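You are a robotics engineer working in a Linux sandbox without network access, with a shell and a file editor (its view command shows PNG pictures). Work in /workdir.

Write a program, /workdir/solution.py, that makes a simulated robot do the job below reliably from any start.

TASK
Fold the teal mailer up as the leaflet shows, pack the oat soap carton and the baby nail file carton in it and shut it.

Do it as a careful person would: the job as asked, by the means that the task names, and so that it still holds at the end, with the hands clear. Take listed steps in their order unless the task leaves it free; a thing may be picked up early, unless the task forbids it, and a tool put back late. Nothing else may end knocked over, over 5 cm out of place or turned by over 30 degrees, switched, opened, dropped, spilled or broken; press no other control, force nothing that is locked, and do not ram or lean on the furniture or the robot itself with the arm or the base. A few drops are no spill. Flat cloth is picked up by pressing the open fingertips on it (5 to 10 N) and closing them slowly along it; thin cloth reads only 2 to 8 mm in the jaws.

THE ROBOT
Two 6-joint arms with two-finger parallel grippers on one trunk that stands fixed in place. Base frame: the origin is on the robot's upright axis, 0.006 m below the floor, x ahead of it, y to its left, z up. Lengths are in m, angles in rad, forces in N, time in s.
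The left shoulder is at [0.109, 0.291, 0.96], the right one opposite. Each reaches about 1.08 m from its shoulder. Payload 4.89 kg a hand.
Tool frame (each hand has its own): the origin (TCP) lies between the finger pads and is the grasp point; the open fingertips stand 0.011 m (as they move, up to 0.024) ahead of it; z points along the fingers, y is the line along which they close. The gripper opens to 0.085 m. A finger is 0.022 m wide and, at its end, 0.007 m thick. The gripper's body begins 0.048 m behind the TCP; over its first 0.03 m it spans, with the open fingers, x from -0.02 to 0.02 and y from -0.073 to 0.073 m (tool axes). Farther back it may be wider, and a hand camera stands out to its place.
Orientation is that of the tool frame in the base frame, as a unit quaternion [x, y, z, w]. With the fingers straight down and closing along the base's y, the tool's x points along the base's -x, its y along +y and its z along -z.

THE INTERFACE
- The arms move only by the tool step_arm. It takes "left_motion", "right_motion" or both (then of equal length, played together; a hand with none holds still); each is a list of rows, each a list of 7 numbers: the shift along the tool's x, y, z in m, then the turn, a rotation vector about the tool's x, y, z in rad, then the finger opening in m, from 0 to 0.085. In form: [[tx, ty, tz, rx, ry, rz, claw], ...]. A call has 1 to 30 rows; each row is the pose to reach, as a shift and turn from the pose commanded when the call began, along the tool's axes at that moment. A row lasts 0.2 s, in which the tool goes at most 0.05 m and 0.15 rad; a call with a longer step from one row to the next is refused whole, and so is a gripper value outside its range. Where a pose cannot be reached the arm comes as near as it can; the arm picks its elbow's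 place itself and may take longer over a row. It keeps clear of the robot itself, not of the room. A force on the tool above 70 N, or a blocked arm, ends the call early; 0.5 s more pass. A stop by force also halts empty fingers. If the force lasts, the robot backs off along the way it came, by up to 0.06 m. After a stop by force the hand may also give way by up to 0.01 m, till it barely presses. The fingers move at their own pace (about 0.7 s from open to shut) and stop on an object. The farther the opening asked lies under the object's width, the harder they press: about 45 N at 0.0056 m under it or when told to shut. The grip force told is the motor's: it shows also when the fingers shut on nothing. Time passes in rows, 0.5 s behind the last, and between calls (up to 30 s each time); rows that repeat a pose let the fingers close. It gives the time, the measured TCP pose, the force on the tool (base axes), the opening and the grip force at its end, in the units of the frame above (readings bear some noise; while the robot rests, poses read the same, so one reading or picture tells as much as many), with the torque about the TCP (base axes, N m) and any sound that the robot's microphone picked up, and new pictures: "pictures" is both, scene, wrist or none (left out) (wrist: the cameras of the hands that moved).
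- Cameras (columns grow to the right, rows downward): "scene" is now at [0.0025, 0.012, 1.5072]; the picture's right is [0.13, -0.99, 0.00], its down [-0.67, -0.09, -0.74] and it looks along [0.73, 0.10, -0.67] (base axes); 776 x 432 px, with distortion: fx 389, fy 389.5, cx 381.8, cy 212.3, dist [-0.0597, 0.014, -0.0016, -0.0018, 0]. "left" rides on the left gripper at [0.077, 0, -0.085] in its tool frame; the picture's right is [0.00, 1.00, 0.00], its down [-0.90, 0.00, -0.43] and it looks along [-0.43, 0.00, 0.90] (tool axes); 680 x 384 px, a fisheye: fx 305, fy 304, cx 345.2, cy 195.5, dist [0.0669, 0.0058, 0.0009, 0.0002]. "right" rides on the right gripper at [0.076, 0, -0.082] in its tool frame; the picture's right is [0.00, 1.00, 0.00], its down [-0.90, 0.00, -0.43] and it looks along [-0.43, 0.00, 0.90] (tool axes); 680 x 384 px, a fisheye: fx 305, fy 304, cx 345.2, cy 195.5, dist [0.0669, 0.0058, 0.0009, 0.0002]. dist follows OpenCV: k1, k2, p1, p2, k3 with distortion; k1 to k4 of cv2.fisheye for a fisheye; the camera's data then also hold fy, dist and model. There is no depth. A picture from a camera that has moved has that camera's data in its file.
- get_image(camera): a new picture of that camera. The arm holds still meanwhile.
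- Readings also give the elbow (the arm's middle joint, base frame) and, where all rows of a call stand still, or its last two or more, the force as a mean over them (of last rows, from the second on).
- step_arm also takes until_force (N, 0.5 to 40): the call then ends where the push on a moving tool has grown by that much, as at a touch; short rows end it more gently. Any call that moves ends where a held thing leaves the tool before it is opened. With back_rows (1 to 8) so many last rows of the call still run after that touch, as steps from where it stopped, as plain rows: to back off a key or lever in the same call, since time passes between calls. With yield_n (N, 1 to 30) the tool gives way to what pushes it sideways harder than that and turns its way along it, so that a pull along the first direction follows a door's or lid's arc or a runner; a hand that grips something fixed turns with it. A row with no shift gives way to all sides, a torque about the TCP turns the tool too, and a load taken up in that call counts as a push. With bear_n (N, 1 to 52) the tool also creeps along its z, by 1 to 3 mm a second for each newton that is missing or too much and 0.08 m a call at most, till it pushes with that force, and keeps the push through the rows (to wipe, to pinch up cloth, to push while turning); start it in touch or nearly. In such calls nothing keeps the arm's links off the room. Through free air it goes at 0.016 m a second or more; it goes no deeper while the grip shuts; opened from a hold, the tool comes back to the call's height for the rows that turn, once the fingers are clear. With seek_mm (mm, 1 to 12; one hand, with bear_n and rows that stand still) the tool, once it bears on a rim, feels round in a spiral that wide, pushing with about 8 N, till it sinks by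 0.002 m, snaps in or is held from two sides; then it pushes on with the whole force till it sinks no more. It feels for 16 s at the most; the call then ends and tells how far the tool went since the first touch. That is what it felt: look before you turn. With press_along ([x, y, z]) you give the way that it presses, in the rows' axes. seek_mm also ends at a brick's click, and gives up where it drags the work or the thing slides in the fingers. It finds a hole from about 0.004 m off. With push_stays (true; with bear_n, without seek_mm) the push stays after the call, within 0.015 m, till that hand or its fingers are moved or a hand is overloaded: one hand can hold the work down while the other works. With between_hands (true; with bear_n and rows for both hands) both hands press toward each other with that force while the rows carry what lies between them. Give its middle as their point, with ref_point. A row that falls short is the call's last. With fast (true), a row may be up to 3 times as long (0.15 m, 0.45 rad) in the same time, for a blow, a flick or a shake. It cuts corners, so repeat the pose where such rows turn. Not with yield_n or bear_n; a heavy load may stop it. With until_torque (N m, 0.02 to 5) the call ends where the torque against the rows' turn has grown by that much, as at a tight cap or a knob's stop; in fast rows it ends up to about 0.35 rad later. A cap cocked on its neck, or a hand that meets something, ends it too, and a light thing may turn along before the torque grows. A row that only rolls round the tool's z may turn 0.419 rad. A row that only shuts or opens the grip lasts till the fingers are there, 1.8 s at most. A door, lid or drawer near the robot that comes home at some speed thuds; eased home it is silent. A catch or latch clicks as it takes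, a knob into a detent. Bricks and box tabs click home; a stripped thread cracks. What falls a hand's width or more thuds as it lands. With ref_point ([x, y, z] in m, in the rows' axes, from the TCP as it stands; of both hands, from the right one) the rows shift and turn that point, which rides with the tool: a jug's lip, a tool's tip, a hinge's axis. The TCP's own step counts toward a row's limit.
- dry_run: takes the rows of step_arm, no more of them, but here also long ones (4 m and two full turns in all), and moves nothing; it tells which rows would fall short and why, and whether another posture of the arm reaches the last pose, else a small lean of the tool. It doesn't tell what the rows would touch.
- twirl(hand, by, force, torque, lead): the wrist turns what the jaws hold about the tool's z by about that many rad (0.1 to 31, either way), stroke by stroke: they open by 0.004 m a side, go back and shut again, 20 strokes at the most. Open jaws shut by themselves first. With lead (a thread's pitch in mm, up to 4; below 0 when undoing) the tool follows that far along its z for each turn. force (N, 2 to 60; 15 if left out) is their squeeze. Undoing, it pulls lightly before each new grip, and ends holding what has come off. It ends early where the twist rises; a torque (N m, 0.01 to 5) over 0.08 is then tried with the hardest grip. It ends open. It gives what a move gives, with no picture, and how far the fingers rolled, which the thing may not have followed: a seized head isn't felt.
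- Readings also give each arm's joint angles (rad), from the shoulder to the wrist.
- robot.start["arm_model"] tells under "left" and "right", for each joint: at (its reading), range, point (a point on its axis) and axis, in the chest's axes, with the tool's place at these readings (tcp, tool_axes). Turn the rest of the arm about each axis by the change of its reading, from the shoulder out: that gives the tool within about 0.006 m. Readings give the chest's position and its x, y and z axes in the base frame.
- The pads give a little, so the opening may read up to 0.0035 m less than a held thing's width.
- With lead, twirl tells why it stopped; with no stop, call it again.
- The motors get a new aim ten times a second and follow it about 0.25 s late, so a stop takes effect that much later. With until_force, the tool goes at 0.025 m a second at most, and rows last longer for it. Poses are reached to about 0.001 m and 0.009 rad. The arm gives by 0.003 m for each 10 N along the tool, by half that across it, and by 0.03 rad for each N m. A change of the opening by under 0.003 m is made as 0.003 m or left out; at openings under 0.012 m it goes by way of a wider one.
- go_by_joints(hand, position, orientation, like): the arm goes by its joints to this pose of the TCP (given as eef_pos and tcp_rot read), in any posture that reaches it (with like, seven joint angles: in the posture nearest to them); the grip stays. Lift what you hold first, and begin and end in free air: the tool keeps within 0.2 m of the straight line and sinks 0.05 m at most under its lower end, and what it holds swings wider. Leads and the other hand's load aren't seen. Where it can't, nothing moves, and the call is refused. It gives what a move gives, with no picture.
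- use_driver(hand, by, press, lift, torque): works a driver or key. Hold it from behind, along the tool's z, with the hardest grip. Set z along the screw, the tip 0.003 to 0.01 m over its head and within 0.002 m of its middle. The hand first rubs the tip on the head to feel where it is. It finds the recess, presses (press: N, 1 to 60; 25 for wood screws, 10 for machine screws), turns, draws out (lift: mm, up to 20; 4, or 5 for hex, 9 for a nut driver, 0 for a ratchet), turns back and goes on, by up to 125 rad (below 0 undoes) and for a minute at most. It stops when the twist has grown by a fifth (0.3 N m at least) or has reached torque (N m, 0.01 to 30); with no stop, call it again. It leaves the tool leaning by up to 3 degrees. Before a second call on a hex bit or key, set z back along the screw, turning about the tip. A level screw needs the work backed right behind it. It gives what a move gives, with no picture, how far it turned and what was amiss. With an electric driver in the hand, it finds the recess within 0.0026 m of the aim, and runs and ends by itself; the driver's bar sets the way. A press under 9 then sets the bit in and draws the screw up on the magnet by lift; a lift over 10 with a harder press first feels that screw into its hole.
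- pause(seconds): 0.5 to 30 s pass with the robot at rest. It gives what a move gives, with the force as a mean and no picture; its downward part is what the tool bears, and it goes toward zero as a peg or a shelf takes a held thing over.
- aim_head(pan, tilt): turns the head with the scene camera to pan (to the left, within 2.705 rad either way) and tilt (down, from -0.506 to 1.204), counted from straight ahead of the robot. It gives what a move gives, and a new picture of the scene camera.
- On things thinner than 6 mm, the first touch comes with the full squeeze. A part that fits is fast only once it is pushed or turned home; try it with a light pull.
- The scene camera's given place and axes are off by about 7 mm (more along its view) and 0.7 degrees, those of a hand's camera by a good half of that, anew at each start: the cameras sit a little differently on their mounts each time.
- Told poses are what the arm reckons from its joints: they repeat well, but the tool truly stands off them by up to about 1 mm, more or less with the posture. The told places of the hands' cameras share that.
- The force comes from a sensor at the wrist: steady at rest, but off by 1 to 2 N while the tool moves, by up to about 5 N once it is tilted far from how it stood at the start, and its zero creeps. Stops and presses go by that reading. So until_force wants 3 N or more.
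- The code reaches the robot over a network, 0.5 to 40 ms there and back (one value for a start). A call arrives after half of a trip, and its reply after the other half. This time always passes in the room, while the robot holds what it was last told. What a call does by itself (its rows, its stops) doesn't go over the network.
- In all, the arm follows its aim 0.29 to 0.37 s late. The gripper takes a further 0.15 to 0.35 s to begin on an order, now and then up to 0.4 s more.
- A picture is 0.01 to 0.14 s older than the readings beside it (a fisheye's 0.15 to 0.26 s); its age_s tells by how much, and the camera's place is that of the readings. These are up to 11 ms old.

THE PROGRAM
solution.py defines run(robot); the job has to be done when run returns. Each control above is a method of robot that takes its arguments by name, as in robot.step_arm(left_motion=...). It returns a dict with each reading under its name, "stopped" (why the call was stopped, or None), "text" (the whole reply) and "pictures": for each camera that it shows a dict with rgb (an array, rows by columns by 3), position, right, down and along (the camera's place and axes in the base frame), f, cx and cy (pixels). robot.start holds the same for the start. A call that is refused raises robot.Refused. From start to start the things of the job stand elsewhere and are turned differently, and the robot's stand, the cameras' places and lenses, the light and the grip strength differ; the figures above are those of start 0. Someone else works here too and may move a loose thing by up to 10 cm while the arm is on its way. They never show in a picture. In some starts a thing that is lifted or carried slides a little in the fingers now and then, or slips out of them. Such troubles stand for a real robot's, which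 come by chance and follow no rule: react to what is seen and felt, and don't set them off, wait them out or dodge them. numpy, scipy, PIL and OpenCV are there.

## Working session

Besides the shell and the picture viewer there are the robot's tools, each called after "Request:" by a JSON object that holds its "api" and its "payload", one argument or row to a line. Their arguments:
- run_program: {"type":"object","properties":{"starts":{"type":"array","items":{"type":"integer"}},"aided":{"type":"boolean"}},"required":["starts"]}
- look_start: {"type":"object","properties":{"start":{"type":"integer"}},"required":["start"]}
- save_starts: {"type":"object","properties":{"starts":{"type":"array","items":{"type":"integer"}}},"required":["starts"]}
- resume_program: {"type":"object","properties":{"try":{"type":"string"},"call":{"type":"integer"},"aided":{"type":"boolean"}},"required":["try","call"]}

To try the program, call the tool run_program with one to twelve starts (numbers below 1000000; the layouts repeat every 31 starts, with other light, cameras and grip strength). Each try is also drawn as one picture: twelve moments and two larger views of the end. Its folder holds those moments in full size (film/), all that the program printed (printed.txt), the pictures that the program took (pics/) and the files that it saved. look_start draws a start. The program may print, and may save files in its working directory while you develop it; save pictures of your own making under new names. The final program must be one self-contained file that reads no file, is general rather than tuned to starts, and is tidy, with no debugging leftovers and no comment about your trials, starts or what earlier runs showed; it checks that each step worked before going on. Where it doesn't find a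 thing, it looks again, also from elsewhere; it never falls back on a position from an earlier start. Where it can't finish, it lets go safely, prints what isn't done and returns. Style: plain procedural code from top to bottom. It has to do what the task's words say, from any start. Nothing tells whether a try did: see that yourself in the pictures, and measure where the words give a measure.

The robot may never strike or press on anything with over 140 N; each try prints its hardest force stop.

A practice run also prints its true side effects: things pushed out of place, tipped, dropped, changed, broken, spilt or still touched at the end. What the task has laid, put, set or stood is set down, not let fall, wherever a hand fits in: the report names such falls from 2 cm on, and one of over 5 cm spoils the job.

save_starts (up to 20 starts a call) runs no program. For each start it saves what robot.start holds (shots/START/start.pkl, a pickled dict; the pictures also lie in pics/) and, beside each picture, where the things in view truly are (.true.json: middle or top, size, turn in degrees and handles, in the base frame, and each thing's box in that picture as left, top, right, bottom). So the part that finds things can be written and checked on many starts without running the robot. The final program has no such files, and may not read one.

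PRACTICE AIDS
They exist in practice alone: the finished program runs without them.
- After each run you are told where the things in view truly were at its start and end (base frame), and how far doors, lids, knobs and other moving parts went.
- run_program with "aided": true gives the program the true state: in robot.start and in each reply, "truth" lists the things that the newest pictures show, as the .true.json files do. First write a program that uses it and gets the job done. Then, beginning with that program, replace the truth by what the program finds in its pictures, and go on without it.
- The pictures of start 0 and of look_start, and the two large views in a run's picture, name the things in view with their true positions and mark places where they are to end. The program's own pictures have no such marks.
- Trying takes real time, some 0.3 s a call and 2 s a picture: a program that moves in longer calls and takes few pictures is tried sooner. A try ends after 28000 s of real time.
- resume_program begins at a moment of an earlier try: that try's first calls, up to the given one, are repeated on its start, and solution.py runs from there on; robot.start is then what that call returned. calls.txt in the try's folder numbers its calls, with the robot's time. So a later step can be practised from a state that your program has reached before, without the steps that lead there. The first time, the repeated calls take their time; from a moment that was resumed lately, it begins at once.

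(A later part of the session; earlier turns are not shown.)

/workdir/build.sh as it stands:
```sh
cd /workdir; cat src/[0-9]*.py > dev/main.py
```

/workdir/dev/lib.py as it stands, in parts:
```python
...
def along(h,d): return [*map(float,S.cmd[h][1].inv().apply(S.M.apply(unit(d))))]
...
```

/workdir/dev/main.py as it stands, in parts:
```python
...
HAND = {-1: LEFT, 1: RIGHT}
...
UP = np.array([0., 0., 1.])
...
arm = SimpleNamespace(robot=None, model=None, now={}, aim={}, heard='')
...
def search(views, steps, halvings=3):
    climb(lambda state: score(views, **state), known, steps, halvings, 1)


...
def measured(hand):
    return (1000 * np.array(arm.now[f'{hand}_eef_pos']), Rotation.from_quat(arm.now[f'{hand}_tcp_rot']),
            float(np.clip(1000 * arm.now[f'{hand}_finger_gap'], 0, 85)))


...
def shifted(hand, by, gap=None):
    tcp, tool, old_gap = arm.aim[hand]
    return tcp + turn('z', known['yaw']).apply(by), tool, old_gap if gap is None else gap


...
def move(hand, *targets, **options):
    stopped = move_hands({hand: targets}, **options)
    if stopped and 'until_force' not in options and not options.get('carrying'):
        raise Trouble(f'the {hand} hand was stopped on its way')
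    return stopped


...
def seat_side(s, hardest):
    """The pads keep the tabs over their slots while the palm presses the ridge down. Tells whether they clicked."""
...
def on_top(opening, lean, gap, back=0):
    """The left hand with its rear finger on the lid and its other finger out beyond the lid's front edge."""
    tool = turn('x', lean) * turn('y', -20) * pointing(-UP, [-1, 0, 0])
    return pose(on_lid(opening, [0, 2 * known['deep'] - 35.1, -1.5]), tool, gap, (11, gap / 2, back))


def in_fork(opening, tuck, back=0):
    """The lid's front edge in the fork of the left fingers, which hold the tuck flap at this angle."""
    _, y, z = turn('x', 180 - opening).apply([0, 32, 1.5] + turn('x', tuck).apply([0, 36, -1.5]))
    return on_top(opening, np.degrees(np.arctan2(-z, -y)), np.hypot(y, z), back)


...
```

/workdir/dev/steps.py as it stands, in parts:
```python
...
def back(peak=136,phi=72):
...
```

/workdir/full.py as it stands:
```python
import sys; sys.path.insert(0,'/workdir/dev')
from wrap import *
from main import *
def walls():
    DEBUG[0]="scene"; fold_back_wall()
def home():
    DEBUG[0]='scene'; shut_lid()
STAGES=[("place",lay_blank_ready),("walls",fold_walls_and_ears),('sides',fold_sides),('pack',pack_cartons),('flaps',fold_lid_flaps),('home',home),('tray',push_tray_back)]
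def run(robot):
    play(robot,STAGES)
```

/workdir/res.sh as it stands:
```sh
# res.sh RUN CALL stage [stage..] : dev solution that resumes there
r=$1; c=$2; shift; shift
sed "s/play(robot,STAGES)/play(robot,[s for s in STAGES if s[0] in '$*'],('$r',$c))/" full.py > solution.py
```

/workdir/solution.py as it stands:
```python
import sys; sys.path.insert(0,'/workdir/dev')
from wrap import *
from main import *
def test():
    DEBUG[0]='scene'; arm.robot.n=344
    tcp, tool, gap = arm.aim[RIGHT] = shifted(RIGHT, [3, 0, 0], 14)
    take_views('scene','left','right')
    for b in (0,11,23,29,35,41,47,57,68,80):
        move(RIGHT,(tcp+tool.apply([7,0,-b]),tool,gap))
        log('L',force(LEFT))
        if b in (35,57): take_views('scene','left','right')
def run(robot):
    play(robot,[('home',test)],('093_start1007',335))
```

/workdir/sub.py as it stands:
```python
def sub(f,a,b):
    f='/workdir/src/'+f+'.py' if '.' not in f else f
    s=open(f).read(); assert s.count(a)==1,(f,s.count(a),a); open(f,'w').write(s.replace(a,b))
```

View /workdir/a.png

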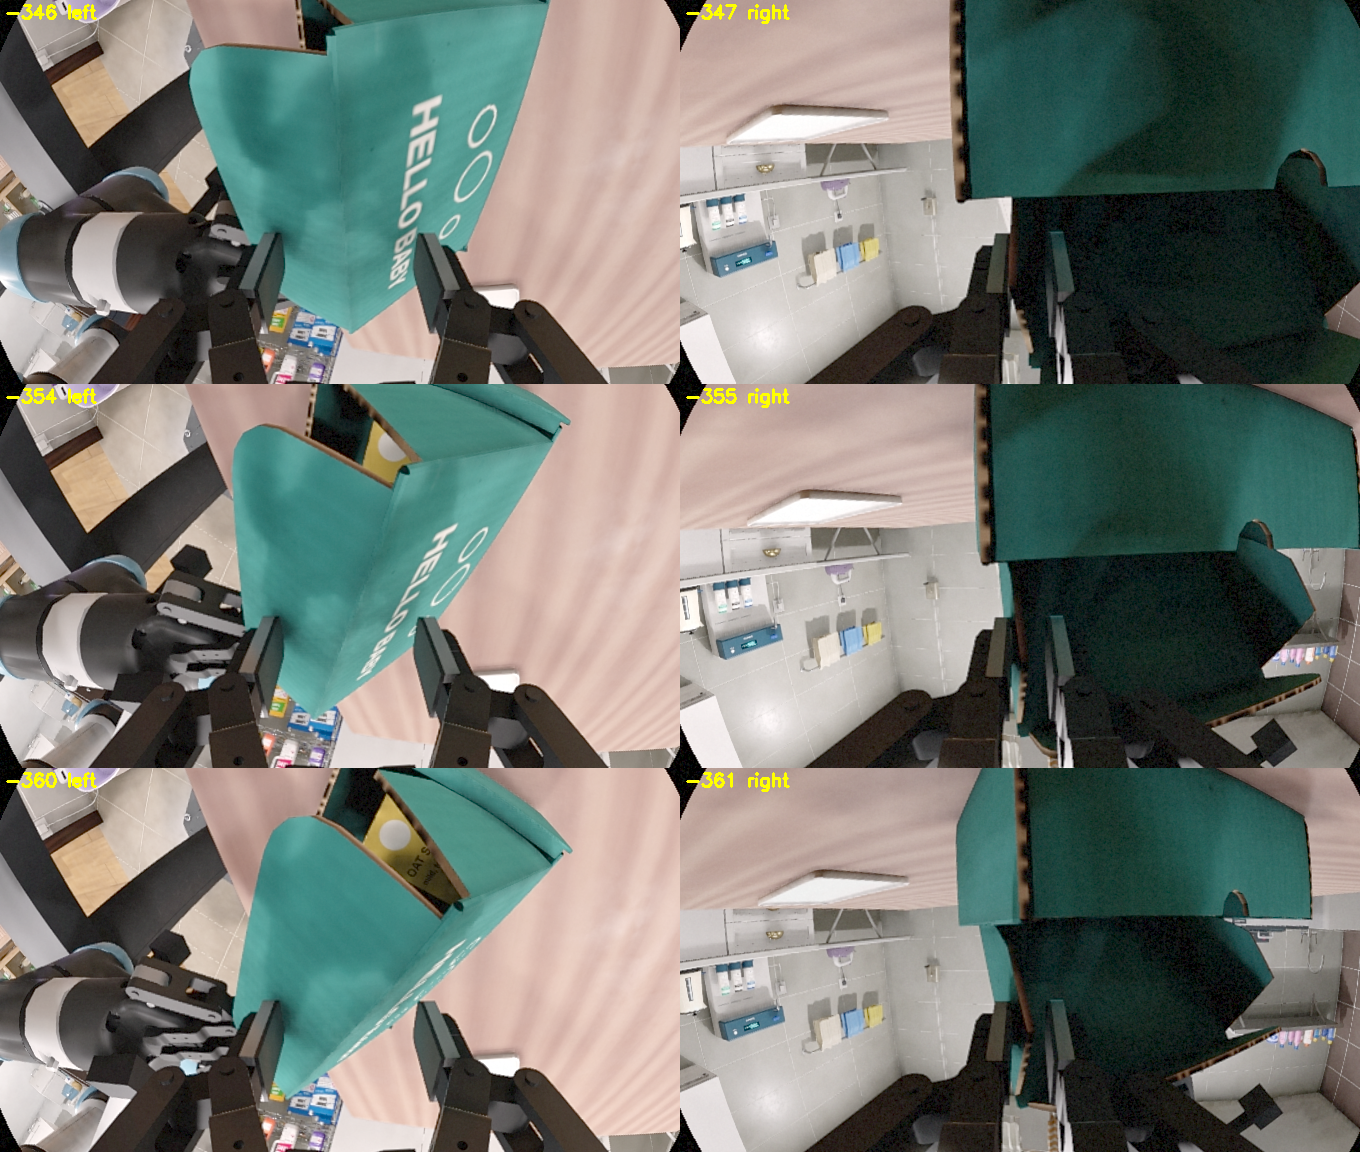

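```bash
cd /workdir; python3 - <<'E'
from sub import sub
sub('80_lid','''    """Opens just a little, and outward, and ducks under the tuck flap, so as not to drag that along on the way back."""
    hand = HAND[s]
    tcp, tool, gap = shifted(hand, [3 * s, 0, 0], 14)
    for _ in range(3):
        move(hand, (tcp, tool, gap), wait=4)
        if measured(hand)[2] > gap - 3:
            break
    move(hand, *[(tcp + tool.apply([7, 0, z]), tool, gap) for z in (0, 0, -back)], step=12)
''','''    """Ducks under the tuck flap and opens clear of the wing, as the least rub on the way back would drag the mailer along."""
    hand = HAND[s]
    move(hand, shifted(hand, [3 * s, 0, 0], 14), wait=3)
    tcp, tool, gap = shifted(hand, [3 * s, 0, 0], 26)
    move(hand, *[(tcp + tool.apply([7, 0, z]), tool, gap) for z in (0, 0, 0, 0, -back)], step=15)
''')
sub('80_lid','''def on_top(opening, lean, gap, back=0):''','''def on_top(opening, lean, gap, above=0):''')
sub('80_lid','''-1.5]), tool, gap, (11, gap / 2, back))''','''-1.5]) + above * UP, tool, gap, (11, gap / 2, 0))''')
sub('80_lid','''def in_fork(opening, tuck, back=0):''','''def in_fork(opening, tuck, above=0):''')
sub('80_lid','''np.hypot(y, z), back)''','''np.hypot(y, z), above)''')
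sub('80_lid','''known['tuck'], back) for back in (65, 30)]''','''known['tuck'], above) for above in (60, 28)]''')
sub('80_lid','''on_top(30, 0, 60, back) for back in (40, 0)''','''on_top(30, 0, 60, above) for above in (40, 0)''')
E
sh build.sh; sh res.sh 093_start1007 335 home tray
```

```text
(no output)
```

Request:
{"api": "resume_program", "payload": {
  "try": "093_start1007",
  "call": 335,
  "aided": true
}}

```text
start 1007: the program ran to its end; ended at 660 s after 35 calls; force stops 0; side effects: none; picture: runs/095_start1007/film.png
truly, at the start (base frame, m): teal mailer middle [0.642, 0.232, 0.748], turned -120.0 degrees; oat soap carton middle [0.82, -0.172, 0.76], turned 111.0 degrees; teal mailer inside top [0.645, 0.23, 0.749], turned -120.0 degrees; baby nail file carton middle [0.784, -0.078, 0.759], turned 111.0 degrees; teal mailer left wall top middle [0.722, 0.371, 0.748], turned to -0.0 degrees (shut 90.0, open 0.0); teal mailer left outer wall middle [0.704, 0.341, 0.748], turned to 0.0 degrees (shut 90.0, open 0.0); teal mailer left front ear middle [0.624, 0.375, 0.748], turned to -0.0 degrees (shut 90.0, open 0.0); teal mailer left inner wall middle [0.739, 0.401, 0.748], turned to -0.0 degrees (shut 90.0, open 0.0); teal mailer left back ear middle [0.774, 0.289, 0.748], turned to 0.0 degrees (shut 90.0, open 0.0); teal mailer front wall middle [0.566, 0.276, 0.748], turned to -0.0 degrees (shut 90.0, open 0.0); teal mailer back wall middle [0.718, 0.188, 0.748], turned to -0.0 degrees (shut 90.0, open 0.0); teal mailer left lid wing middle [0.846, 0.237, 0.748], turned to 0.0 degrees (shut 90.0, open 0.0); teal mailer lid middle [0.793, 0.145, 0.748], turned to -0.0 degrees (shut 90.0, open 0.0); teal mailer right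 front ear middle [0.51, 0.176, 0.748], turned to -0.0 degrees (shut 90.0, open 0.0); teal mailer right outer wall middle [0.58, 0.124, 0.748], turned to 0.0 degrees (shut 90.0, open 0.0); teal mailer right back ear middle [0.66, 0.09, 0.748], turned to 0.0 degrees (shut 90.0, open 0.0)
truly, at the end (base frame, m): teal mailer middle [0.668, 0.243, 0.748], turned -94.0 degrees; teal mailer right wall top middle [0.661, 0.153, 0.81], turned to 94.1 degrees (shut 90.0, open 0.0); teal mailer left wall top middle [0.674, 0.333, 0.81], turned to 93.6 degrees (shut 90.0, open 0.0); teal mailer right outer wall middle [0.661, 0.15, 0.779], turned to 89.6 degrees (shut 90.0, open 0.0); teal mailer left outer wall middle [0.675, 0.336, 0.779], turned to 89.6 degrees (shut 90.0, open 0.0); teal mailer right lid wing middle [0.662, 0.16, 0.785], turned to 87.9 degrees (shut 90.0, open 0.0); teal mailer right inner wall middle [0.661, 0.156, 0.779], turned to 86.3 degrees (shut 90.0, open 0.0); teal mailer left inner wall middle [0.674, 0.329, 0.779], turned to 85.7 degrees (shut 90.0, open 0.0); teal mailer lid middle [0.668, 0.243, 0.808], turned to 91.3 degrees (shut 90.0, open 0.0); teal mailer front wall middle [0.611, 0.247, 0.779], turned to 89.3 degrees (shut 90.0, open 0.0); gift tray middle [0.802, -0.125, 0.751], turned 111.0 degrees
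truly, parts that move: teal mailer left wall top turns from 90 (shut) to 0 (open) degrees: -0 at the start, -0.3 to 95.1 on the way, 93.6 at the end; teal mailer left outer wall turns from 90 (shut) to 0 (open) degrees: 0 at the start, 0 to 90.5 on the way, 89.6 at the end; teal mailer left front ear turns from 90 (shut) to 0 (open) degrees: -0 at the start, -0 to 143.5 on the way, 89.5 at the end; teal mailer left inner wall turns from 90 (shut) to 0 (open) degrees: -0 at the start, -0 to 140.6 on the way, 85.7 at the end; teal mailer left back ear turns from 90 (shut) to 0 (open) degrees: 0 at the start, -0.4 to 144.2 on the way, 89.5 at the end; teal mailer front wall turns from 90 (shut) to 0 (open) degrees: -0 at the start, -0 to 127.2 on the way, 89.3 at the end; teal mailer back wall turns from 90 (shut) to 0 (open) degrees: -0 at the start, -0 to 134.4 on the way, 91 at the end; teal mailer left lid wing turns from 90 (shut) to 0 (open) degrees: 0 at the start, 0 to 94.9 on the way, 89 at the end
```

```bash
cd /workdir && cut -c1-150 runs/095_start1007/log.txt; grep -h "seat_side\|square_walls\|TRACK" runs/093_start526/log.txt | awk '$1>135 && $1<215' | cut -c1-180
```

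```text
== home @335 t=597 real=0
336 let_wing_go:1393 l[-82.4 -1.9 96.8] F[-1.4 2.2 -2.6] g14.0/0.0 M[0.7 1.1 1.4 -0.2 0. ] rw=93 lw=87 lt=94 rt=93 lfe=90 rfe=90 li=86 ri=86 lo=90 ro=
337 let_wing_go:1395 l[-83.3 -46.9 104.2] F[-1.4 1.7 -2.9] g26.0/0.2 M[-0.3 1. 1.4 -0.2 0. ] lid=36 tuck=55
338 let_wing_go:1396 l[-122.7 -47.4 103.9] F[-1.1 1.7 -2.5] g26.0/0.1 M[-0.3 2. 1.4 -1.2 0. ]
339 take_lid_in_fork:1466 l[-200.1 -79.4 180.6] F[-0. -0.8 -0.3] g84.8/0.1 front=90 back=91
341 TRACK 0.05 M[-0.8 -0.4 1.4 -0.2 0. ]
342 take_lid_in_fork:1469 l[10. -15.8 165.4] F[-0. -0.3 -0.2] g56.8/0.0 
343 take_lid_in_fork:1470 l[10.1 -15.5 139.5] F[-0.5 0.4 5.6] g56.8/1.5 tuck=69
344 let_wing_go:1393 r[82.1 -4. 95.8] F[-0.9 -2.3 -5.2] g14.0/0.0 M[-0.9 0.6 1.4 0.8 0. ] rw=87 tuck=67
345 let_wing_go:1395 r[83.4 -81.5 114.6] F[-1. -0.4 -2.2] g26.0/0.1 file[31.3 11.3 12.9 0.8 0. ]
346 let_wing_go:1396 r[123.1 -81.9 115.3] F[-0.9 -0.9 -2.2] g26.0/0.1 
347 pin_mailer:1477 r[159.2 -0.5 113.4] F[0. -0.8 -1.4] g0.0/53.8 
349 TRACK 0.06 M[1.6 -1.3 1.4 -0. 0. ] rw 94/87
350 hold_down:624 r[98.8 -0.5 73.9] F[-0.3 0.1 -1. ] g0.0/53.9 M[0.6 -1.4 1.4 -0. 0. ]
351 hold_down:625 r[99.4 0.8 65.6] F[0. -0.2 0.1] g0.0/56.6 STOP M[1.6 -1.3 1.4 -0. 0. ]
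352 bear_down:617 r[97.4 1.6 64.6] F[3.8 -4.5 33.3] g0.0/56.8 M[0.6 -0.4 1.4 1. 0. ]
353 steer_tuck_flap_in:1485 l[10.9 -18.6 134.2] F[2.6 -0.8 1.9] g53.5/0.7 H46 M[-0.5 0.5 1.4 1. 0. ] soap[-36.2 10.1 13.9 1. 0. ] tuck=77 lid=39
354 steer_tuck_flap_in:1485 l[10.7 -18.5 129.9] F[1.3 -1.1 1.8] g50.1/1.0 H46 tuck=88
355 steer_tuck_flap_in:1485 l[10.1 -21. 120.8] F[0.1 -2.1 2.6] g44.0/2.0 H45 M[-0.5 0.5 1.4 -0. 0. ] tuck=101 lid=46
356 steer_tuck_flap_in:1485 l[9.9 -23. 109.1] F[0.9 -1.9 1.9] g35.3/1.3 H45 M[-0.6 1.5 1.4 -0. 0. ] file[32.8 11.9 12.9 -0. 0. ] tuck=117 lid=53
357 steer_tuck_flap_in:1485 l[9.8 -28.2 97.6] F[-1.2 -1.8 1. ] g35.3/0.2 H45 lid=61
358 steer_tuck_flap_in:1485 l[10. -32.1 87.7] F[-1.6 -1.4 0.6] g38.1/0.5 H45 tuck=112 lid=68
359 steer_tuck_flap_in:1488 l[10.3 -48. 92.5] F[-1. 3. 0.9] g60.5/1.2 H45 tuck=102 lid=72
360 shut_lid:1520 l[10.1 -49.3 66.8] F[0.9 0.3 7.5] g60.8/1.5 H45 tuck=88 lid=91 lw=89
361 lift_off:636 l[10.3 -50.5 83.2] F[-0.4 -0.3 -0.7] g60.5/0.1 H45 
362 withdraw:644 l[-200.4 -79.7 180.5] F[-0.2 -0.4 -0.4] g84.3/0.0 H45 
363 lift_off:636 r[98.3 1.7 65.3] F[-0.4 2.2 12.1] g0.0/56.6 M[0.5 0.6 1.4 -0. 0. ]
364 lift_off:636 r[97.8 0. 78.1] F[-0.3 -0.3 -1.4] g0.0/53.6 
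365 withdraw:644 r[200.8 -79.1 179.7] F[0.3 -0.3 -1.5] g84.3/0.1 
366 lid_is_shut:1496 l[-199.9 20.2 50.2] F[-0.2 0.5 -1.1] g84.3/0.0 
369 TRACK 0.06 M[0.8 -0.3 1.4 0. 0. ] lid 87/91
370 lid_is_shut:1500 l[-199.9 -79.8 180.5] F[-0.6 -0.9 -0.2] g84.3/0.1 
== tray @370 t=660 real=199
== END @370 t=660 real=199
138 TRACK 0.02 M[-0.7 0.1 0.1 0. 0. ]
141 square_walls:1009 r[95.6 0.2 92.8] F[0.7 0.4 -0.2] g84.0/0.0 lo=34
144 TRACK 0.02 M[0.2 0.2 0.1 0.1 0. ]
145 square_walls:1012 r[94.7 0.1 76.3] F[0.3 0.3 0.3] g84.0/0.1 
146 square_walls:1014 r[94.6 0.7 66.4] F[0.7 -0.4 2.4] g84.0/1.6 STOP 
147 square_walls:1017 r[95.7 -0.3 65.5] F[0.1 0.4 5.8] g78.3/1.4 rfe=79
148 square_walls:1017 r[95.8 -0.2 64.2] F[1.3 0.2 7. ] g73.0/1.6 front=73 back=69
149 square_walls:1017 r[95.6 -0.9 61.9] F[0. 0.2 5.6] g66.5/1.3 front=78 back=74
150 square_walls:1017 r[96.1 -0.9 59.4] F[0.2 0.8 6.2] g60.8/1.1 rbe=80 front=84 back=79
151 square_walls:1017 r[95.7 -0.2 57.7] F[1. 0.2 6.7] g54.3/0.3 front=87 back=82
152 square_walls:1017 r[96.1 -0.2 55.9] F[1.2 -0.1 7.4] g49.0/0.3 front=90 back=85
153 square_walls:1017 r[95.9 -0.2 54.1] F[0.7 0.2 7.2] g42.6/0.5 back=88
154 square_walls:1017 r[95.6 -0.3 51.7] F[0.7 -0.1 7.3] g36.9/0.2 back=90
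155 square_walls:1017 r[95.7 -0.1 48.7] F[0.4 0.7 7.7] g31.5/0.2 back=92
158 TRACK 0.02 M[-0.2 -0. 0.1 0. 0. ]
174 seat_side:1079 l[-90.8 16.3 23.5] F[-2.6 -1.2 3.6] g10.3/8.8 M[-2.1 2.1 0.1 -1. 0. ] li=122 lt=56 rbe=79 ro=0
175 seat_side:1089 l[-91.1 16.5 18.2] F[1.6 -1.7 18.3] g9.5/6.0 li=120 lt=59
176 seat_side:1089 l[-91. 16.3 16.8] F[-0.9 -3.3 26.1] g9.5/4.8 li=113 lt=67
177 seat_side:1089 l[-91. 16. 16.2] F[-0.6 -2.1 35. ] g9.5/4.9 
178 seat_side:1089 l[-91.1 15.8 15.8] F[0.1 -4.4 42.4] g9.5/5.1 
179 seat_side:1089 l[-91. 14.9 14.9] F[3.2 -2.4 51.5] g12.5/0.1 li=109 lt=70
180 seat_side:1089 l[-91.1 14.6 14.5] F[3.8 -2.4 60.4] g12.5/0.1 
181 seat_side:1092 l[-91.4 16.3 21.5] F[2. -1.1 -0.2] g12.5/0.1 M[-3.1 2.1 2.1 -1. 1. ] li=114 lt=63
182 seat_side:1079 l[-90.6 16.5 21.4] F[-0.9 -1.5 0.5] g9.5/36.2 M[-2.1 2.1 1.1 -1. 0. ] li=120 lt=60 rfe=78
183 seat_side:1089 l[-90.1 16.5 19.9] F[1.4 -5.5 21.6] g9.1/35.8 M[-1.1 2. 0.1 -1. 0. ]
184 seat_side:1089 l[-90.1 16.5 19.7] F[1.9 -5.9 30.9] g9.1/35.5 
185 seat_side:1089 l[-90.1 16.6 19.6] F[1.8 -6.8 39.8] g9.1/35.7 
186 seat_side:1089 l[-90.7 14.3 15.7] F[5.3 -6.5 43.3] g12.2/1.3 li=109 lt=70
187 seat_side:1089 l[-90.7 14.1 15.4] F[4.6 -8. 52. ] g12.2/1.5 
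188 seat_side:1089 l[-90.6 13.7 14.9] F[4.5 -6.9 61.9] g12.2/1.3 
189 seat_side:1092 l[-91.1 16.7 20.9] F[2.2 -0.5 -0.3] g12.2/0.8 M[-3. 3.1 1.1 -1. 1. ] li=114 lt=64
190 seat_side:1079 l[-90.5 17.1 21.9] F[-1.1 -1. 0.7] g9.9/5.3 M[-2. 3.1 1.1 -1. 0. ] li=120 lt=60
191 seat_side:1089 l[-90.4 17. 17.8] F[0.9 -1.7 17.5] g9.9/5.6 M[-2. 3.1 0.1 -1. 0. ] li=113 lt=67
192 seat_side:1089 l[-90.5 17. 17.1] F[1.4 -1.9 26. ] g9.9/5.2 
193 seat_side:1089 l[-90.5 16.8 16.7] F[1.5 -1.2 34.3] g9.9/5.5 
194 seat_side:1089 l[-90.3 16.5 16. ] F[1.8 -1. 43.4] g9.9/5.9 li=111 lt=69
195 seat_side:1089 l[-90.8 15.5 15.1] F[4. -1. 51.4] g12.5/0.4 
196 seat_side:1089 l[-90.7 15.2 14.7] F[2.1 0. 61.4] g12.5/0.3 
197 seat_side:1089 l[-90.8 15.1 14.6] F[2.8 -2. 68.7] g12.5/0.8 
198 seat_side:1089 l[-90.5 14.8 14.1] F[1.3 -3.4 8.9] g12.5/0.3 STOP stopped in row 2 (left hand): the force on the tool passed its limit at 78 N (the readings are from after the s
199 seat_side:1092 l[-92.9 17.9 20.5] F[2.3 -0.9 0.3] g12.5/0.3 M[-4. 4.2 0.1 -1. 0. ] li=115 lt=63 rfe=74
200 seat_side:1079 l[-91.6 17.7 20.7] F[-1.2 -1.5 1.5] g9.1/37.3 M[-3. 4.1 0.1 -1. 0. ] li=120 lt=59
201 seat_side:1089 l[-91.6 17.7 20.5] F[3.8 -3.7 28.3] g9.1/37.3 
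202 seat_side:1089 l[-91.7 17.7 20.5] F[4.2 -4.1 37.5] g9.1/37.1 
203 seat_side:1089 l[-91.6 18. 20.4] F[4.6 -4.7 46.1] g9.1/37.0 lt=61
204 seat_side:1089 l[-92.5 15.9 14.1] F[7.1 -6.6 45.7] g12.2/0.0 heard: click, click li=85 lt=95
205 seat_side:1092 l[-93.7 17.9 19.7] F[1.6 -1.1 -0.1] g12.2/0.2 M[-4.9 5.2 1.1 -1. 1. ]
```

```bash
cd /workdir; cat > t23.py <<'E'
import glob,re,sys
for f in sorted(sum([glob.glob(f'/workdir/runs/{a}*/log.txt') for a in sys.argv[1:]],[])):
    L=[l for l in open(f) if 'seat_side' in l]
    if not L: continue
    ln=[int(re.search(r':(\d+)',l)[1]) for l in L]; last=max(ln); out=[]; cur=[]
    for l,n in zip(L,ln):
        cur.append(l)
        if n==last:
            mid=[c for c in cur[:-1] if int(re.search(r':(\d+)',c)[1])>min(ln)]
            F=[[float(x) for x in re.search(r'F\[([^]]*)',c)[1].split()] for c in mid]
            g=re.search(r' g([\d.]+)/([\d.]+)',mid[0]); ck=[i for i,c in enumerate(mid) if 'click' in c]
            M=re.findall(r'M\[([^]]*)',''.join(cur))
            out.append(f"{cur[0].split()[2][0]} g{float(g[2]):.0f} Fx{F[-1][0]:.0f} "+(f"CLICK{F[ck[0]][2]:.0f}{'o' if float(re.search(r' g([0-9.]+)',mid[ck[0]])[1])>11.2 else 's'}" if ck else f"no{max(x[2] for x in F):.0f}")); cur=[]
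    print(f.split('/')[-2],' | '.join(out))
E
python3 t23.py 083 084 086 087 088 093
```

```text
083_start216 l g7 Fx-1 CLICK38s | r g7 Fx7 CLICK28s
083_start217 l g16 Fx-2 CLICK43s | r g35 Fx-1 CLICK36o
083_start222 l g5 Fx2 no58 | l g20 Fx3 no60 | l g16 Fx-2 CLICK6o | r g5 Fx8 CLICK2s
083_start227 l g5 Fx-2 CLICK35s | r g8 Fx7 CLICK36s
083_start233 l g33 Fx-1 CLICK44o | r g31 Fx-1 CLICK39o
083_start241 l g5 Fx1 no61 | l g4 Fx2 no61 | l g4 Fx1 CLICK6o | r g3 Fx7 CLICK4s
083_start243 l g7 Fx2 CLICK51o | r g6 Fx1 CLICK27s
083_start244 l g20 Fx4 CLICK39o | r g16 Fx6 CLICK40s
084_start1001 l g20 Fx2 no65 | l g26 Fx2 no64 | l g27 Fx0 CLICK46o | r g25 Fx-3 CLICK42o
084_start1002 l g5 Fx2 CLICK44o | r g6 Fx8 CLICK31s
084_start1003 l g30 Fx-3 CLICK41s | r g7 Fx3 CLICK23s
084_start1004 l g8 Fx1 CLICK48o | r g5 Fx5 CLICK2s
084_start1005 l g11 Fx-4 CLICK45s | r g18 Fx-0 CLICK38oTraceback (most recent call last):
  File "/workdir/t23.py", line 11, in <module>
    g=re.search(r' g([\d.]+)/([\d.]+)',mid[0]); ck=[i for i,c in enumerate(mid) if 'click' in c]
                                       ~~~^^^
IndexError: list index out of range
```

```bash
cd /workdir && sed -i 's/^            F=\[\[float/            if not mid: out.append("early"+str("click" in "".join(cur))); cur=[]; continue\n            F=[[float/' t23.py; python3 t23.py 083 084 086 087 088 093 | tail -n +14
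```

```text
084_start1006 l g13 Fx0 CLICK50o | r g6 Fx6 CLICK37s | earlyFalse
084_start1007 l g22 Fx2 CLICK46o | r g14 Fx-3 CLICK42o
084_start1009 l g29 Fx-0 no63 | l g14 Fx-1 CLICK50o | r g6 Fx3 CLICK30s
084_start227 l g6 Fx-1 no59 | l g4 Fx1 no60 | l g26 Fx-1 no69 | l g1 Fx-1 CLICK20o | earlyFalse | r g7 Fx8 CLICK6s
084_start247 l g9 Fx0 CLICK24s | r g4 Fx2 CLICK19s
086_start404 l g25 Fx-0 CLICK45o | r g30 Fx2 CLICK43o
086_start405 l g4 Fx6 CLICK29s | r g14 Fx5 CLICK3s
086_start410 l g22 Fx0 CLICK34o | r g7 Fx-3 CLICK29s
087_start407 l g4 Fx2 CLICK42s | r g15 Fx3 CLICK40o
087_start410 l g19 Fx-1 CLICK40o | r g8 Fx-3 CLICK28s
087_start412 earlyFalse | earlyFalse | l g61 Fx-2 no6 | l g59 Fx-0 no6 | l g59 Fx-0 no6
087_start413 l g18 Fx3 CLICK36o | r g8 Fx1 CLICK33s
088_start1007 l g18 Fx2 CLICK46o | r g8 Fx-2 CLICK38s
088_start217 l g7 Fx-1 no60 | l g6 Fx-0 no60 | l g18 Fx2 CLICK49o | r g10 Fx0 CLICK43s
088_start404 l g36 Fx-2 CLICK38o | r g8 Fx-2 CLICK31s
088_start407 l g4 Fx2 CLICK61o | r g4 Fx2 CLICK35s
088_start412 l g6 Fx2 CLICK36s | r g6 Fx-1 CLICK30s
088_start413 l g27 Fx6 CLICK39o | r g6 Fx0 CLICK34s
093_start1007 l g7 Fx2 CLICK53o | r g8 Fx-2 CLICK36s
093_start500 l g6 Fx0 CLICK44s | r g5 Fx-2 CLICK30s
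093_start511 l g5 Fx2 CLICK29s | r g12 Fx-2 CLICK45s
093_start513 l g31 Fx3 CLICK40o | r g19 Fx-3 CLICK45o
093_start520 l g18 Fx3 CLICK49o | r g19 Fx-0 CLICK44o
093_start526 l g6 Fx4 no60 | l g36 Fx4 no62 | l g6 Fx1 no69 | l g37 Fx7 CLICK46o | r g29 Fx4 CLICK41o
```

```bash
cd /workdir && python3 - <<'E'
from sub import sub
sub('60_fold',"def seat_side(s, hardest):","def seat_side(s, hardest, gap):")
sub('60_fold',"    arm.heard, gap = '', 8.5\n","    arm.heard = ''\n")
sub('60_fold',"seat_side(s, hardest) for hardest in (57, 57, 70, 70, 70)):","seat_side(s, hardest, gap) for hardest in (57, 70) for gap in (8.5, 8, 8.2, 7.8, 8.2)):")
E
sh build.sh; cp dev/main.py solution.py; cp dev/main.py dev/cand096.py; python3 -m pyflakes solution.py 2>/dev/null; python3 -c "import ast;ast.parse(open('solution.py').read())"; wc -l solution.py; grep -n "open(\|import \|imwrite\|pickle\|truth" solution.py; python3 -c "print([n%31 for n in (601,603,605,608,610,612,614,616,619,620,623,627)])"
```

```text
1573 solution.py
6:import re
7:from itertools import product
8:from types import SimpleNamespace
10:import cv2
11:import numpy as np
12:from scipy import ndimage
13:from scipy.spatial.transform import Rotation
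[12, 14, 16, 19, 21, 23, 25, 27, 30, 0, 3, 7]
```

Request:
{"api": "run_program", "payload": {
  "starts": [601,603,605,608,610,612,614,616,619,620,623,627]
}}

```text
start 601: the program ran to its end; ended at 658 s after 371 calls; force stops 0; side effects: none; picture: runs/096_start601/film.png
truly, at the start (base frame, m): teal mailer middle [0.741, -0.043, 0.739], turned -123.0 degrees; oat soap carton middle [0.7, -0.434, 0.753], turned 70.0 degrees; teal mailer inside top [0.744, -0.045, 0.741], turned -123.0 degrees; baby nail file carton middle [0.733, -0.342, 0.75], turned 70.0 degrees; gift tray middle [0.717, -0.388, 0.742], turned 70.0 degrees; teal mailer front wall middle [0.667, 0.005, 0.739], turned to -0.0 degrees (shut 90.0, open 0.0); teal mailer left front ear middle [0.731, 0.101, 0.739], turned to -0.0 degrees (shut 90.0, open 0.0); teal mailer right front ear middle [0.606, -0.092, 0.739], turned to -0.0 degrees (shut 90.0, open 0.0); teal mailer left outer wall middle [0.809, 0.062, 0.739], turned to 0.0 degrees (shut 90.0, open 0.0); teal mailer right outer wall middle [0.673, -0.148, 0.739], turned to 0.0 degrees (shut 90.0, open 0.0); teal mailer right inner wall middle [0.635, -0.206, 0.739], turned to -0.0 degrees (shut 90.0, open 0.0); teal mailer left wall top middle [0.828, 0.091, 0.739], turned to -0.0 degrees (shut 90.0, open 0.0); teal mailer right wall top middle [0.654, -0.177, 0.739], turned to -0.0 degrees (shut 90.0, open 0.0); teal mailer left inner wall middle [0.847, 0.12, 0.739], turned to -0.0 degrees (shut 90.0, open 0.0)
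truly, at the end (base frame, m): teal mailer middle [0.741, 0.027, 0.739], turned -103.0 degrees; teal mailer right wall top middle [0.72, -0.061, 0.802], turned to 94.3 degrees (shut 90.0, open 0.0); teal mailer left wall top middle [0.761, 0.115, 0.802], turned to 93.4 degrees (shut 90.0, open 0.0); teal mailer right outer wall middle [0.719, -0.064, 0.771], turned to 89.6 degrees (shut 90.0, open 0.0); teal mailer left outer wall middle [0.762, 0.118, 0.771], turned to 89.6 degrees (shut 90.0, open 0.0); teal mailer right lid wing middle [0.723, -0.054, 0.777], turned to 87.9 degrees (shut 90.0, open 0.0); teal mailer right inner wall middle [0.721, -0.058, 0.771], turned to 86.1 degrees (shut 90.0, open 0.0); teal mailer left inner wall middle [0.76, 0.111, 0.771], turned to 86.1 degrees (shut 90.0, open 0.0); teal mailer lid middle [0.741, 0.027, 0.8], turned to 91.3 degrees (shut 90.0, open 0.0); teal mailer front wall middle [0.685, 0.04, 0.77], turned to 89.3 degrees (shut 90.0, open 0.0); teal mailer back wall middle [0.795, 0.014, 0.771], turned to 91.1 degrees (shut 90.0, open 0.0); gift tray middle [0.717, -0.388, 0.742], turned 70.0 degrees
truly, parts that move: teal mailer front wall turns from 90 (shut) to 0 (open) degrees: -0 at the start, -0 to 127.6 on the way, 89.3 at the end; teal mailer left front ear turns from 90 (shut) to 0 (open) degrees: -0 at the start, -0 to 145.6 on the way, 89.5 at the end; teal mailer right front ear turns from 90 (shut) to 0 (open) degrees: -0 at the start, -0 to 143.1 on the way, 89.5 at the end; teal mailer left outer wall turns from 90 (shut) to 0 (open) degrees: 0 at the start, 0 to 90.5 on the way, 89.6 at the end; teal mailer right outer wall turns from 90 (shut) to 0 (open) degrees: 0 at the start, 0 to 90.5 on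 the way, 89.6 at the end; teal mailer right inner wall turns from 90 (shut) to 0 (open) degrees: -0 at the start, -0 to 140.8 on the way, 86.1 at the end; teal mailer left wall top turns from 90 (shut) to 0 (open) degrees: -0 at the start, -0.3 to 94.7 on the way, 93.4 at the end; teal mailer right wall top turns from 90 (shut) to 0 (open) degrees: -0 at the start, -0 to 94.8 on the way, 94.3 at the end
The mailer is folded, packed and shut.

start 603: the program ran to its end; ended at 660 s after 371 calls; force stops 0; side effects: none; picture: runs/096_start603/film.png
truly, at the start (base frame, m): teal mailer middle [0.747, 0.136, 0.735], turned -112.0 degrees; oat soap carton middle [0.766, -0.25, 0.749], turned 26.0 degrees; teal mailer inside top [0.751, 0.134, 0.737], turned -112.0 degrees; baby nail file carton middle [0.855, -0.206, 0.746], turned 26.0 degrees; gift tray middle [0.811, -0.228, 0.739], turned 26.0 degrees; teal mailer front wall middle [0.666, 0.168, 0.735], turned to -0.0 degrees (shut 90.0, open 0.0); teal mailer left front ear middle [0.71, 0.275, 0.735], turned to -0.0 degrees (shut 90.0, open 0.0); teal mailer right inner wall middle [0.674, -0.044, 0.735], turned to -0.0 degrees (shut 90.0, open 0.0); teal mailer right front ear middle [0.624, 0.061, 0.735], turned to -0.0 degrees (shut 90.0, open 0.0); teal mailer left outer wall middle [0.794, 0.251, 0.735], turned to 0.0 degrees (shut 90.0, open 0.0); teal mailer right wall top middle [0.687, -0.013, 0.735], turned to -0.0 degrees (shut 90.0, open 0.0); teal mailer left wall top middle [0.807, 0.284, 0.735], turned to -0.0 degrees (shut 90.0, open 0.0); teal mailer left inner wall middle [0.82, 0.316, 0.735], turned to -0.0 degrees (shut 90.0, open 0.0); teal mailer right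 outer wall middle [0.7, 0.02, 0.735], turned to 0.0 degrees (shut 90.0, open 0.0); teal mailer right back ear middle [0.784, -0.003, 0.735], turned to 0.0 degrees (shut 90.0, open 0.0)
truly, at the end (base frame, m): teal mailer middle [0.706, 0.149, 0.735], turned -86.0 degrees; teal mailer right wall top middle [0.713, 0.059, 0.798], turned to 93.1 degrees (shut 90.0, open 0.0); teal mailer left wall top middle [0.7, 0.239, 0.798], turned to 93.5 degrees (shut 90.0, open 0.0); teal mailer right outer wall middle [0.713, 0.056, 0.767], turned to 89.6 degrees (shut 90.0, open 0.0); teal mailer left outer wall middle [0.7, 0.243, 0.767], turned to 89.6 degrees (shut 90.0, open 0.0); teal mailer right lid wing middle [0.713, 0.067, 0.773], turned to 87.9 degrees (shut 90.0, open 0.0); teal mailer right inner wall middle [0.713, 0.063, 0.767], turned to 87.3 degrees (shut 90.0, open 0.0); teal mailer left inner wall middle [0.7, 0.235, 0.767], turned to 85.8 degrees (shut 90.0, open 0.0); teal mailer lid middle [0.707, 0.149, 0.796], turned to 91.3 degrees (shut 90.0, open 0.0); teal mailer front wall middle [0.65, 0.145, 0.766], turned to 89.3 degrees (shut 90.0, open 0.0); gift tray middle [0.811, -0.228, 0.739], turned 26.0 degrees
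truly, parts that move: teal mailer front wall turns from 90 (shut) to 0 (open) degrees: -0 at the start, -0 to 127.3 on the way, 89.3 at the end; teal mailer left front ear turns from 90 (shut) to 0 (open) degrees: -0 at the start, -0 to 142.2 on the way, 89.5 at the end; teal mailer right inner wall turns from 90 (shut) to 0 (open) degrees: -0 at the start, -0 to 136.7 on the way, 87.3 at the end; teal mailer right front ear turns from 90 (shut) to 0 (open) degrees: -0 at the start, -0 to 140.9 on the way, 89.5 at the end; teal mailer left outer wall turns from 90 (shut) to 0 (open) degrees: 0 at the start, 0 to 90.4 on the way, 89.6 at the end; teal mailer right wall top turns from 90 (shut) to 0 (open) degrees: -0 at the start, -0.2 to 93.3 on the way, 93.1 at the end; teal mailer left wall top turns from 90 (shut) to 0 (open) degrees: -0 at the start, -0.2 to 94.8 on the way, 93.5 at the end; teal mailer left inner wall turns from 90 (shut) to 0 (open) degrees: -0 at the start, -0 to 139.5 on the way, 85.8 at the end
The mailer is folded, packed and shut.

start 605: the program ran to its end; ended at 647 s after 372 calls; force stops 0; side effects: none; picture: runs/096_start605/film.png
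truly, at the start (base frame, m): teal mailer middle [0.673, 0.286, 0.746], turned -51.0 degrees; oat soap carton middle [0.878, -0.061, 0.759], turned 145.0 degrees; teal mailer inside top [0.676, 0.288, 0.748], turned -51.0 degrees; baby nail file carton middle [0.8, -0.006, 0.758], turned 145.0 degrees; teal mailer left inner wall middle [0.55, 0.436, 0.746], turned to -0.0 degrees (shut 90.0, open 0.0); teal mailer left wall top middle [0.572, 0.41, 0.746], turned to -0.0 degrees (shut 90.0, open 0.0); teal mailer left outer wall middle [0.594, 0.383, 0.746], turned to 0.0 degrees (shut 90.0, open 0.0); teal mailer left back ear middle [0.668, 0.43, 0.746], turned to 0.0 degrees (shut 90.0, open 0.0); teal mailer left front ear middle [0.533, 0.32, 0.746], turned to -0.0 degrees (shut 90.0, open 0.0); teal mailer left lid wing middle [0.742, 0.478, 0.746], turned to 0.0 degrees (shut 90.0, open 0.0); teal mailer back wall middle [0.741, 0.342, 0.746], turned to -0.0 degrees (shut 90.0, open 0.0); teal mailer front wall middle [0.605, 0.23, 0.746], turned to -0.0 degrees (shut 90.0, open 0.0); teal mailer lid middle [0.808, 0.396, 0.746], turned to -0.0 degrees (shut 90.0, open 0.0); teal mailer right front ear middle [0.679, 0.142, 0.746], turned to -0.0 degrees (shut 90.0, open 0.0); teal mailer tuck flap middle [0.872, 0.449, 0.746], turned to -0.0 degrees (shut 90.0, open 0.0); teal mailer right back ear middle [0.813, 0.252, 0.746], turned to 0.0 degrees (shut 90.0, open 0.0)
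truly, at the end (base frame, m): teal mailer middle [0.676, 0.292, 0.746], turned -83.0 degrees; teal mailer right wall top middle [0.687, 0.202, 0.809], turned to 93.2 degrees (shut 90.0, open 0.0); teal mailer left wall top middle [0.666, 0.382, 0.809], turned to 93.7 degrees (shut 90.0, open 0.0); teal mailer right outer wall middle [0.687, 0.199, 0.778], turned to 89.6 degrees (shut 90.0, open 0.0); teal mailer left outer wall middle [0.666, 0.385, 0.778], turned to 89.6 degrees (shut 90.0, open 0.0); teal mailer right lid wing middle [0.687, 0.21, 0.784], turned to 87.9 degrees (shut 90.0, open 0.0); teal mailer right inner wall middle [0.686, 0.206, 0.778], turned to 87.2 degrees (shut 90.0, open 0.0); teal mailer left inner wall middle [0.666, 0.378, 0.778], turned to 85.7 degrees (shut 90.0, open 0.0); teal mailer lid middle [0.677, 0.292, 0.807], turned to 91.3 degrees (shut 90.0, open 0.0); teal mailer front wall middle [0.62, 0.286, 0.778], turned to 89.3 degrees (shut 90.0, open 0.0); gift tray middle [0.839, -0.034, 0.75], turned 145.0 degrees
truly, parts that move: teal mailer left inner wall turns from 90 (shut) to 0 (open) degrees: -0 at the start, -0 to 139.5 on the way, 85.7 at the end; teal mailer left wall top turns from 90 (shut) to 0 (open) degrees: -0 at the start, -0.3 to 95.1 on the way, 93.7 at the end; teal mailer left outer wall turns from 90 (shut) to 0 (open) degrees: 0 at the start, 0 to 90.5 on the way, 89.6 at the end; teal mailer left back ear turns from 90 (shut) to 0 (open) degrees: 0 at the start, 0 to 143.7 on the way, 89.5 at the end; teal mailer left front ear turns from 90 (shut) to 0 (open) degrees: -0 at the start, -0 to 144.1 on the way, 89.5 at the end; teal mailer left lid wing turns from 90 (shut) to 0 (open) degrees: 0 at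 the start, 0 to 95 on the way, 89 at the end; teal mailer back wall turns from 90 (shut) to 0 (open) degrees: -0 at the start, -0 to 132.2 on the way, 91.1 at the end; teal mailer front wall turns from 90 (shut) to 0 (open) degrees: -0 at the start, -0 to 127.5 on the way, 89.3 at the end
The mailer is folded, packed and shut.

start 608: the program ran to its end; ended at 692 s after 381 calls; force stops 0; side effects: none; picture: runs/096_start608/film.png
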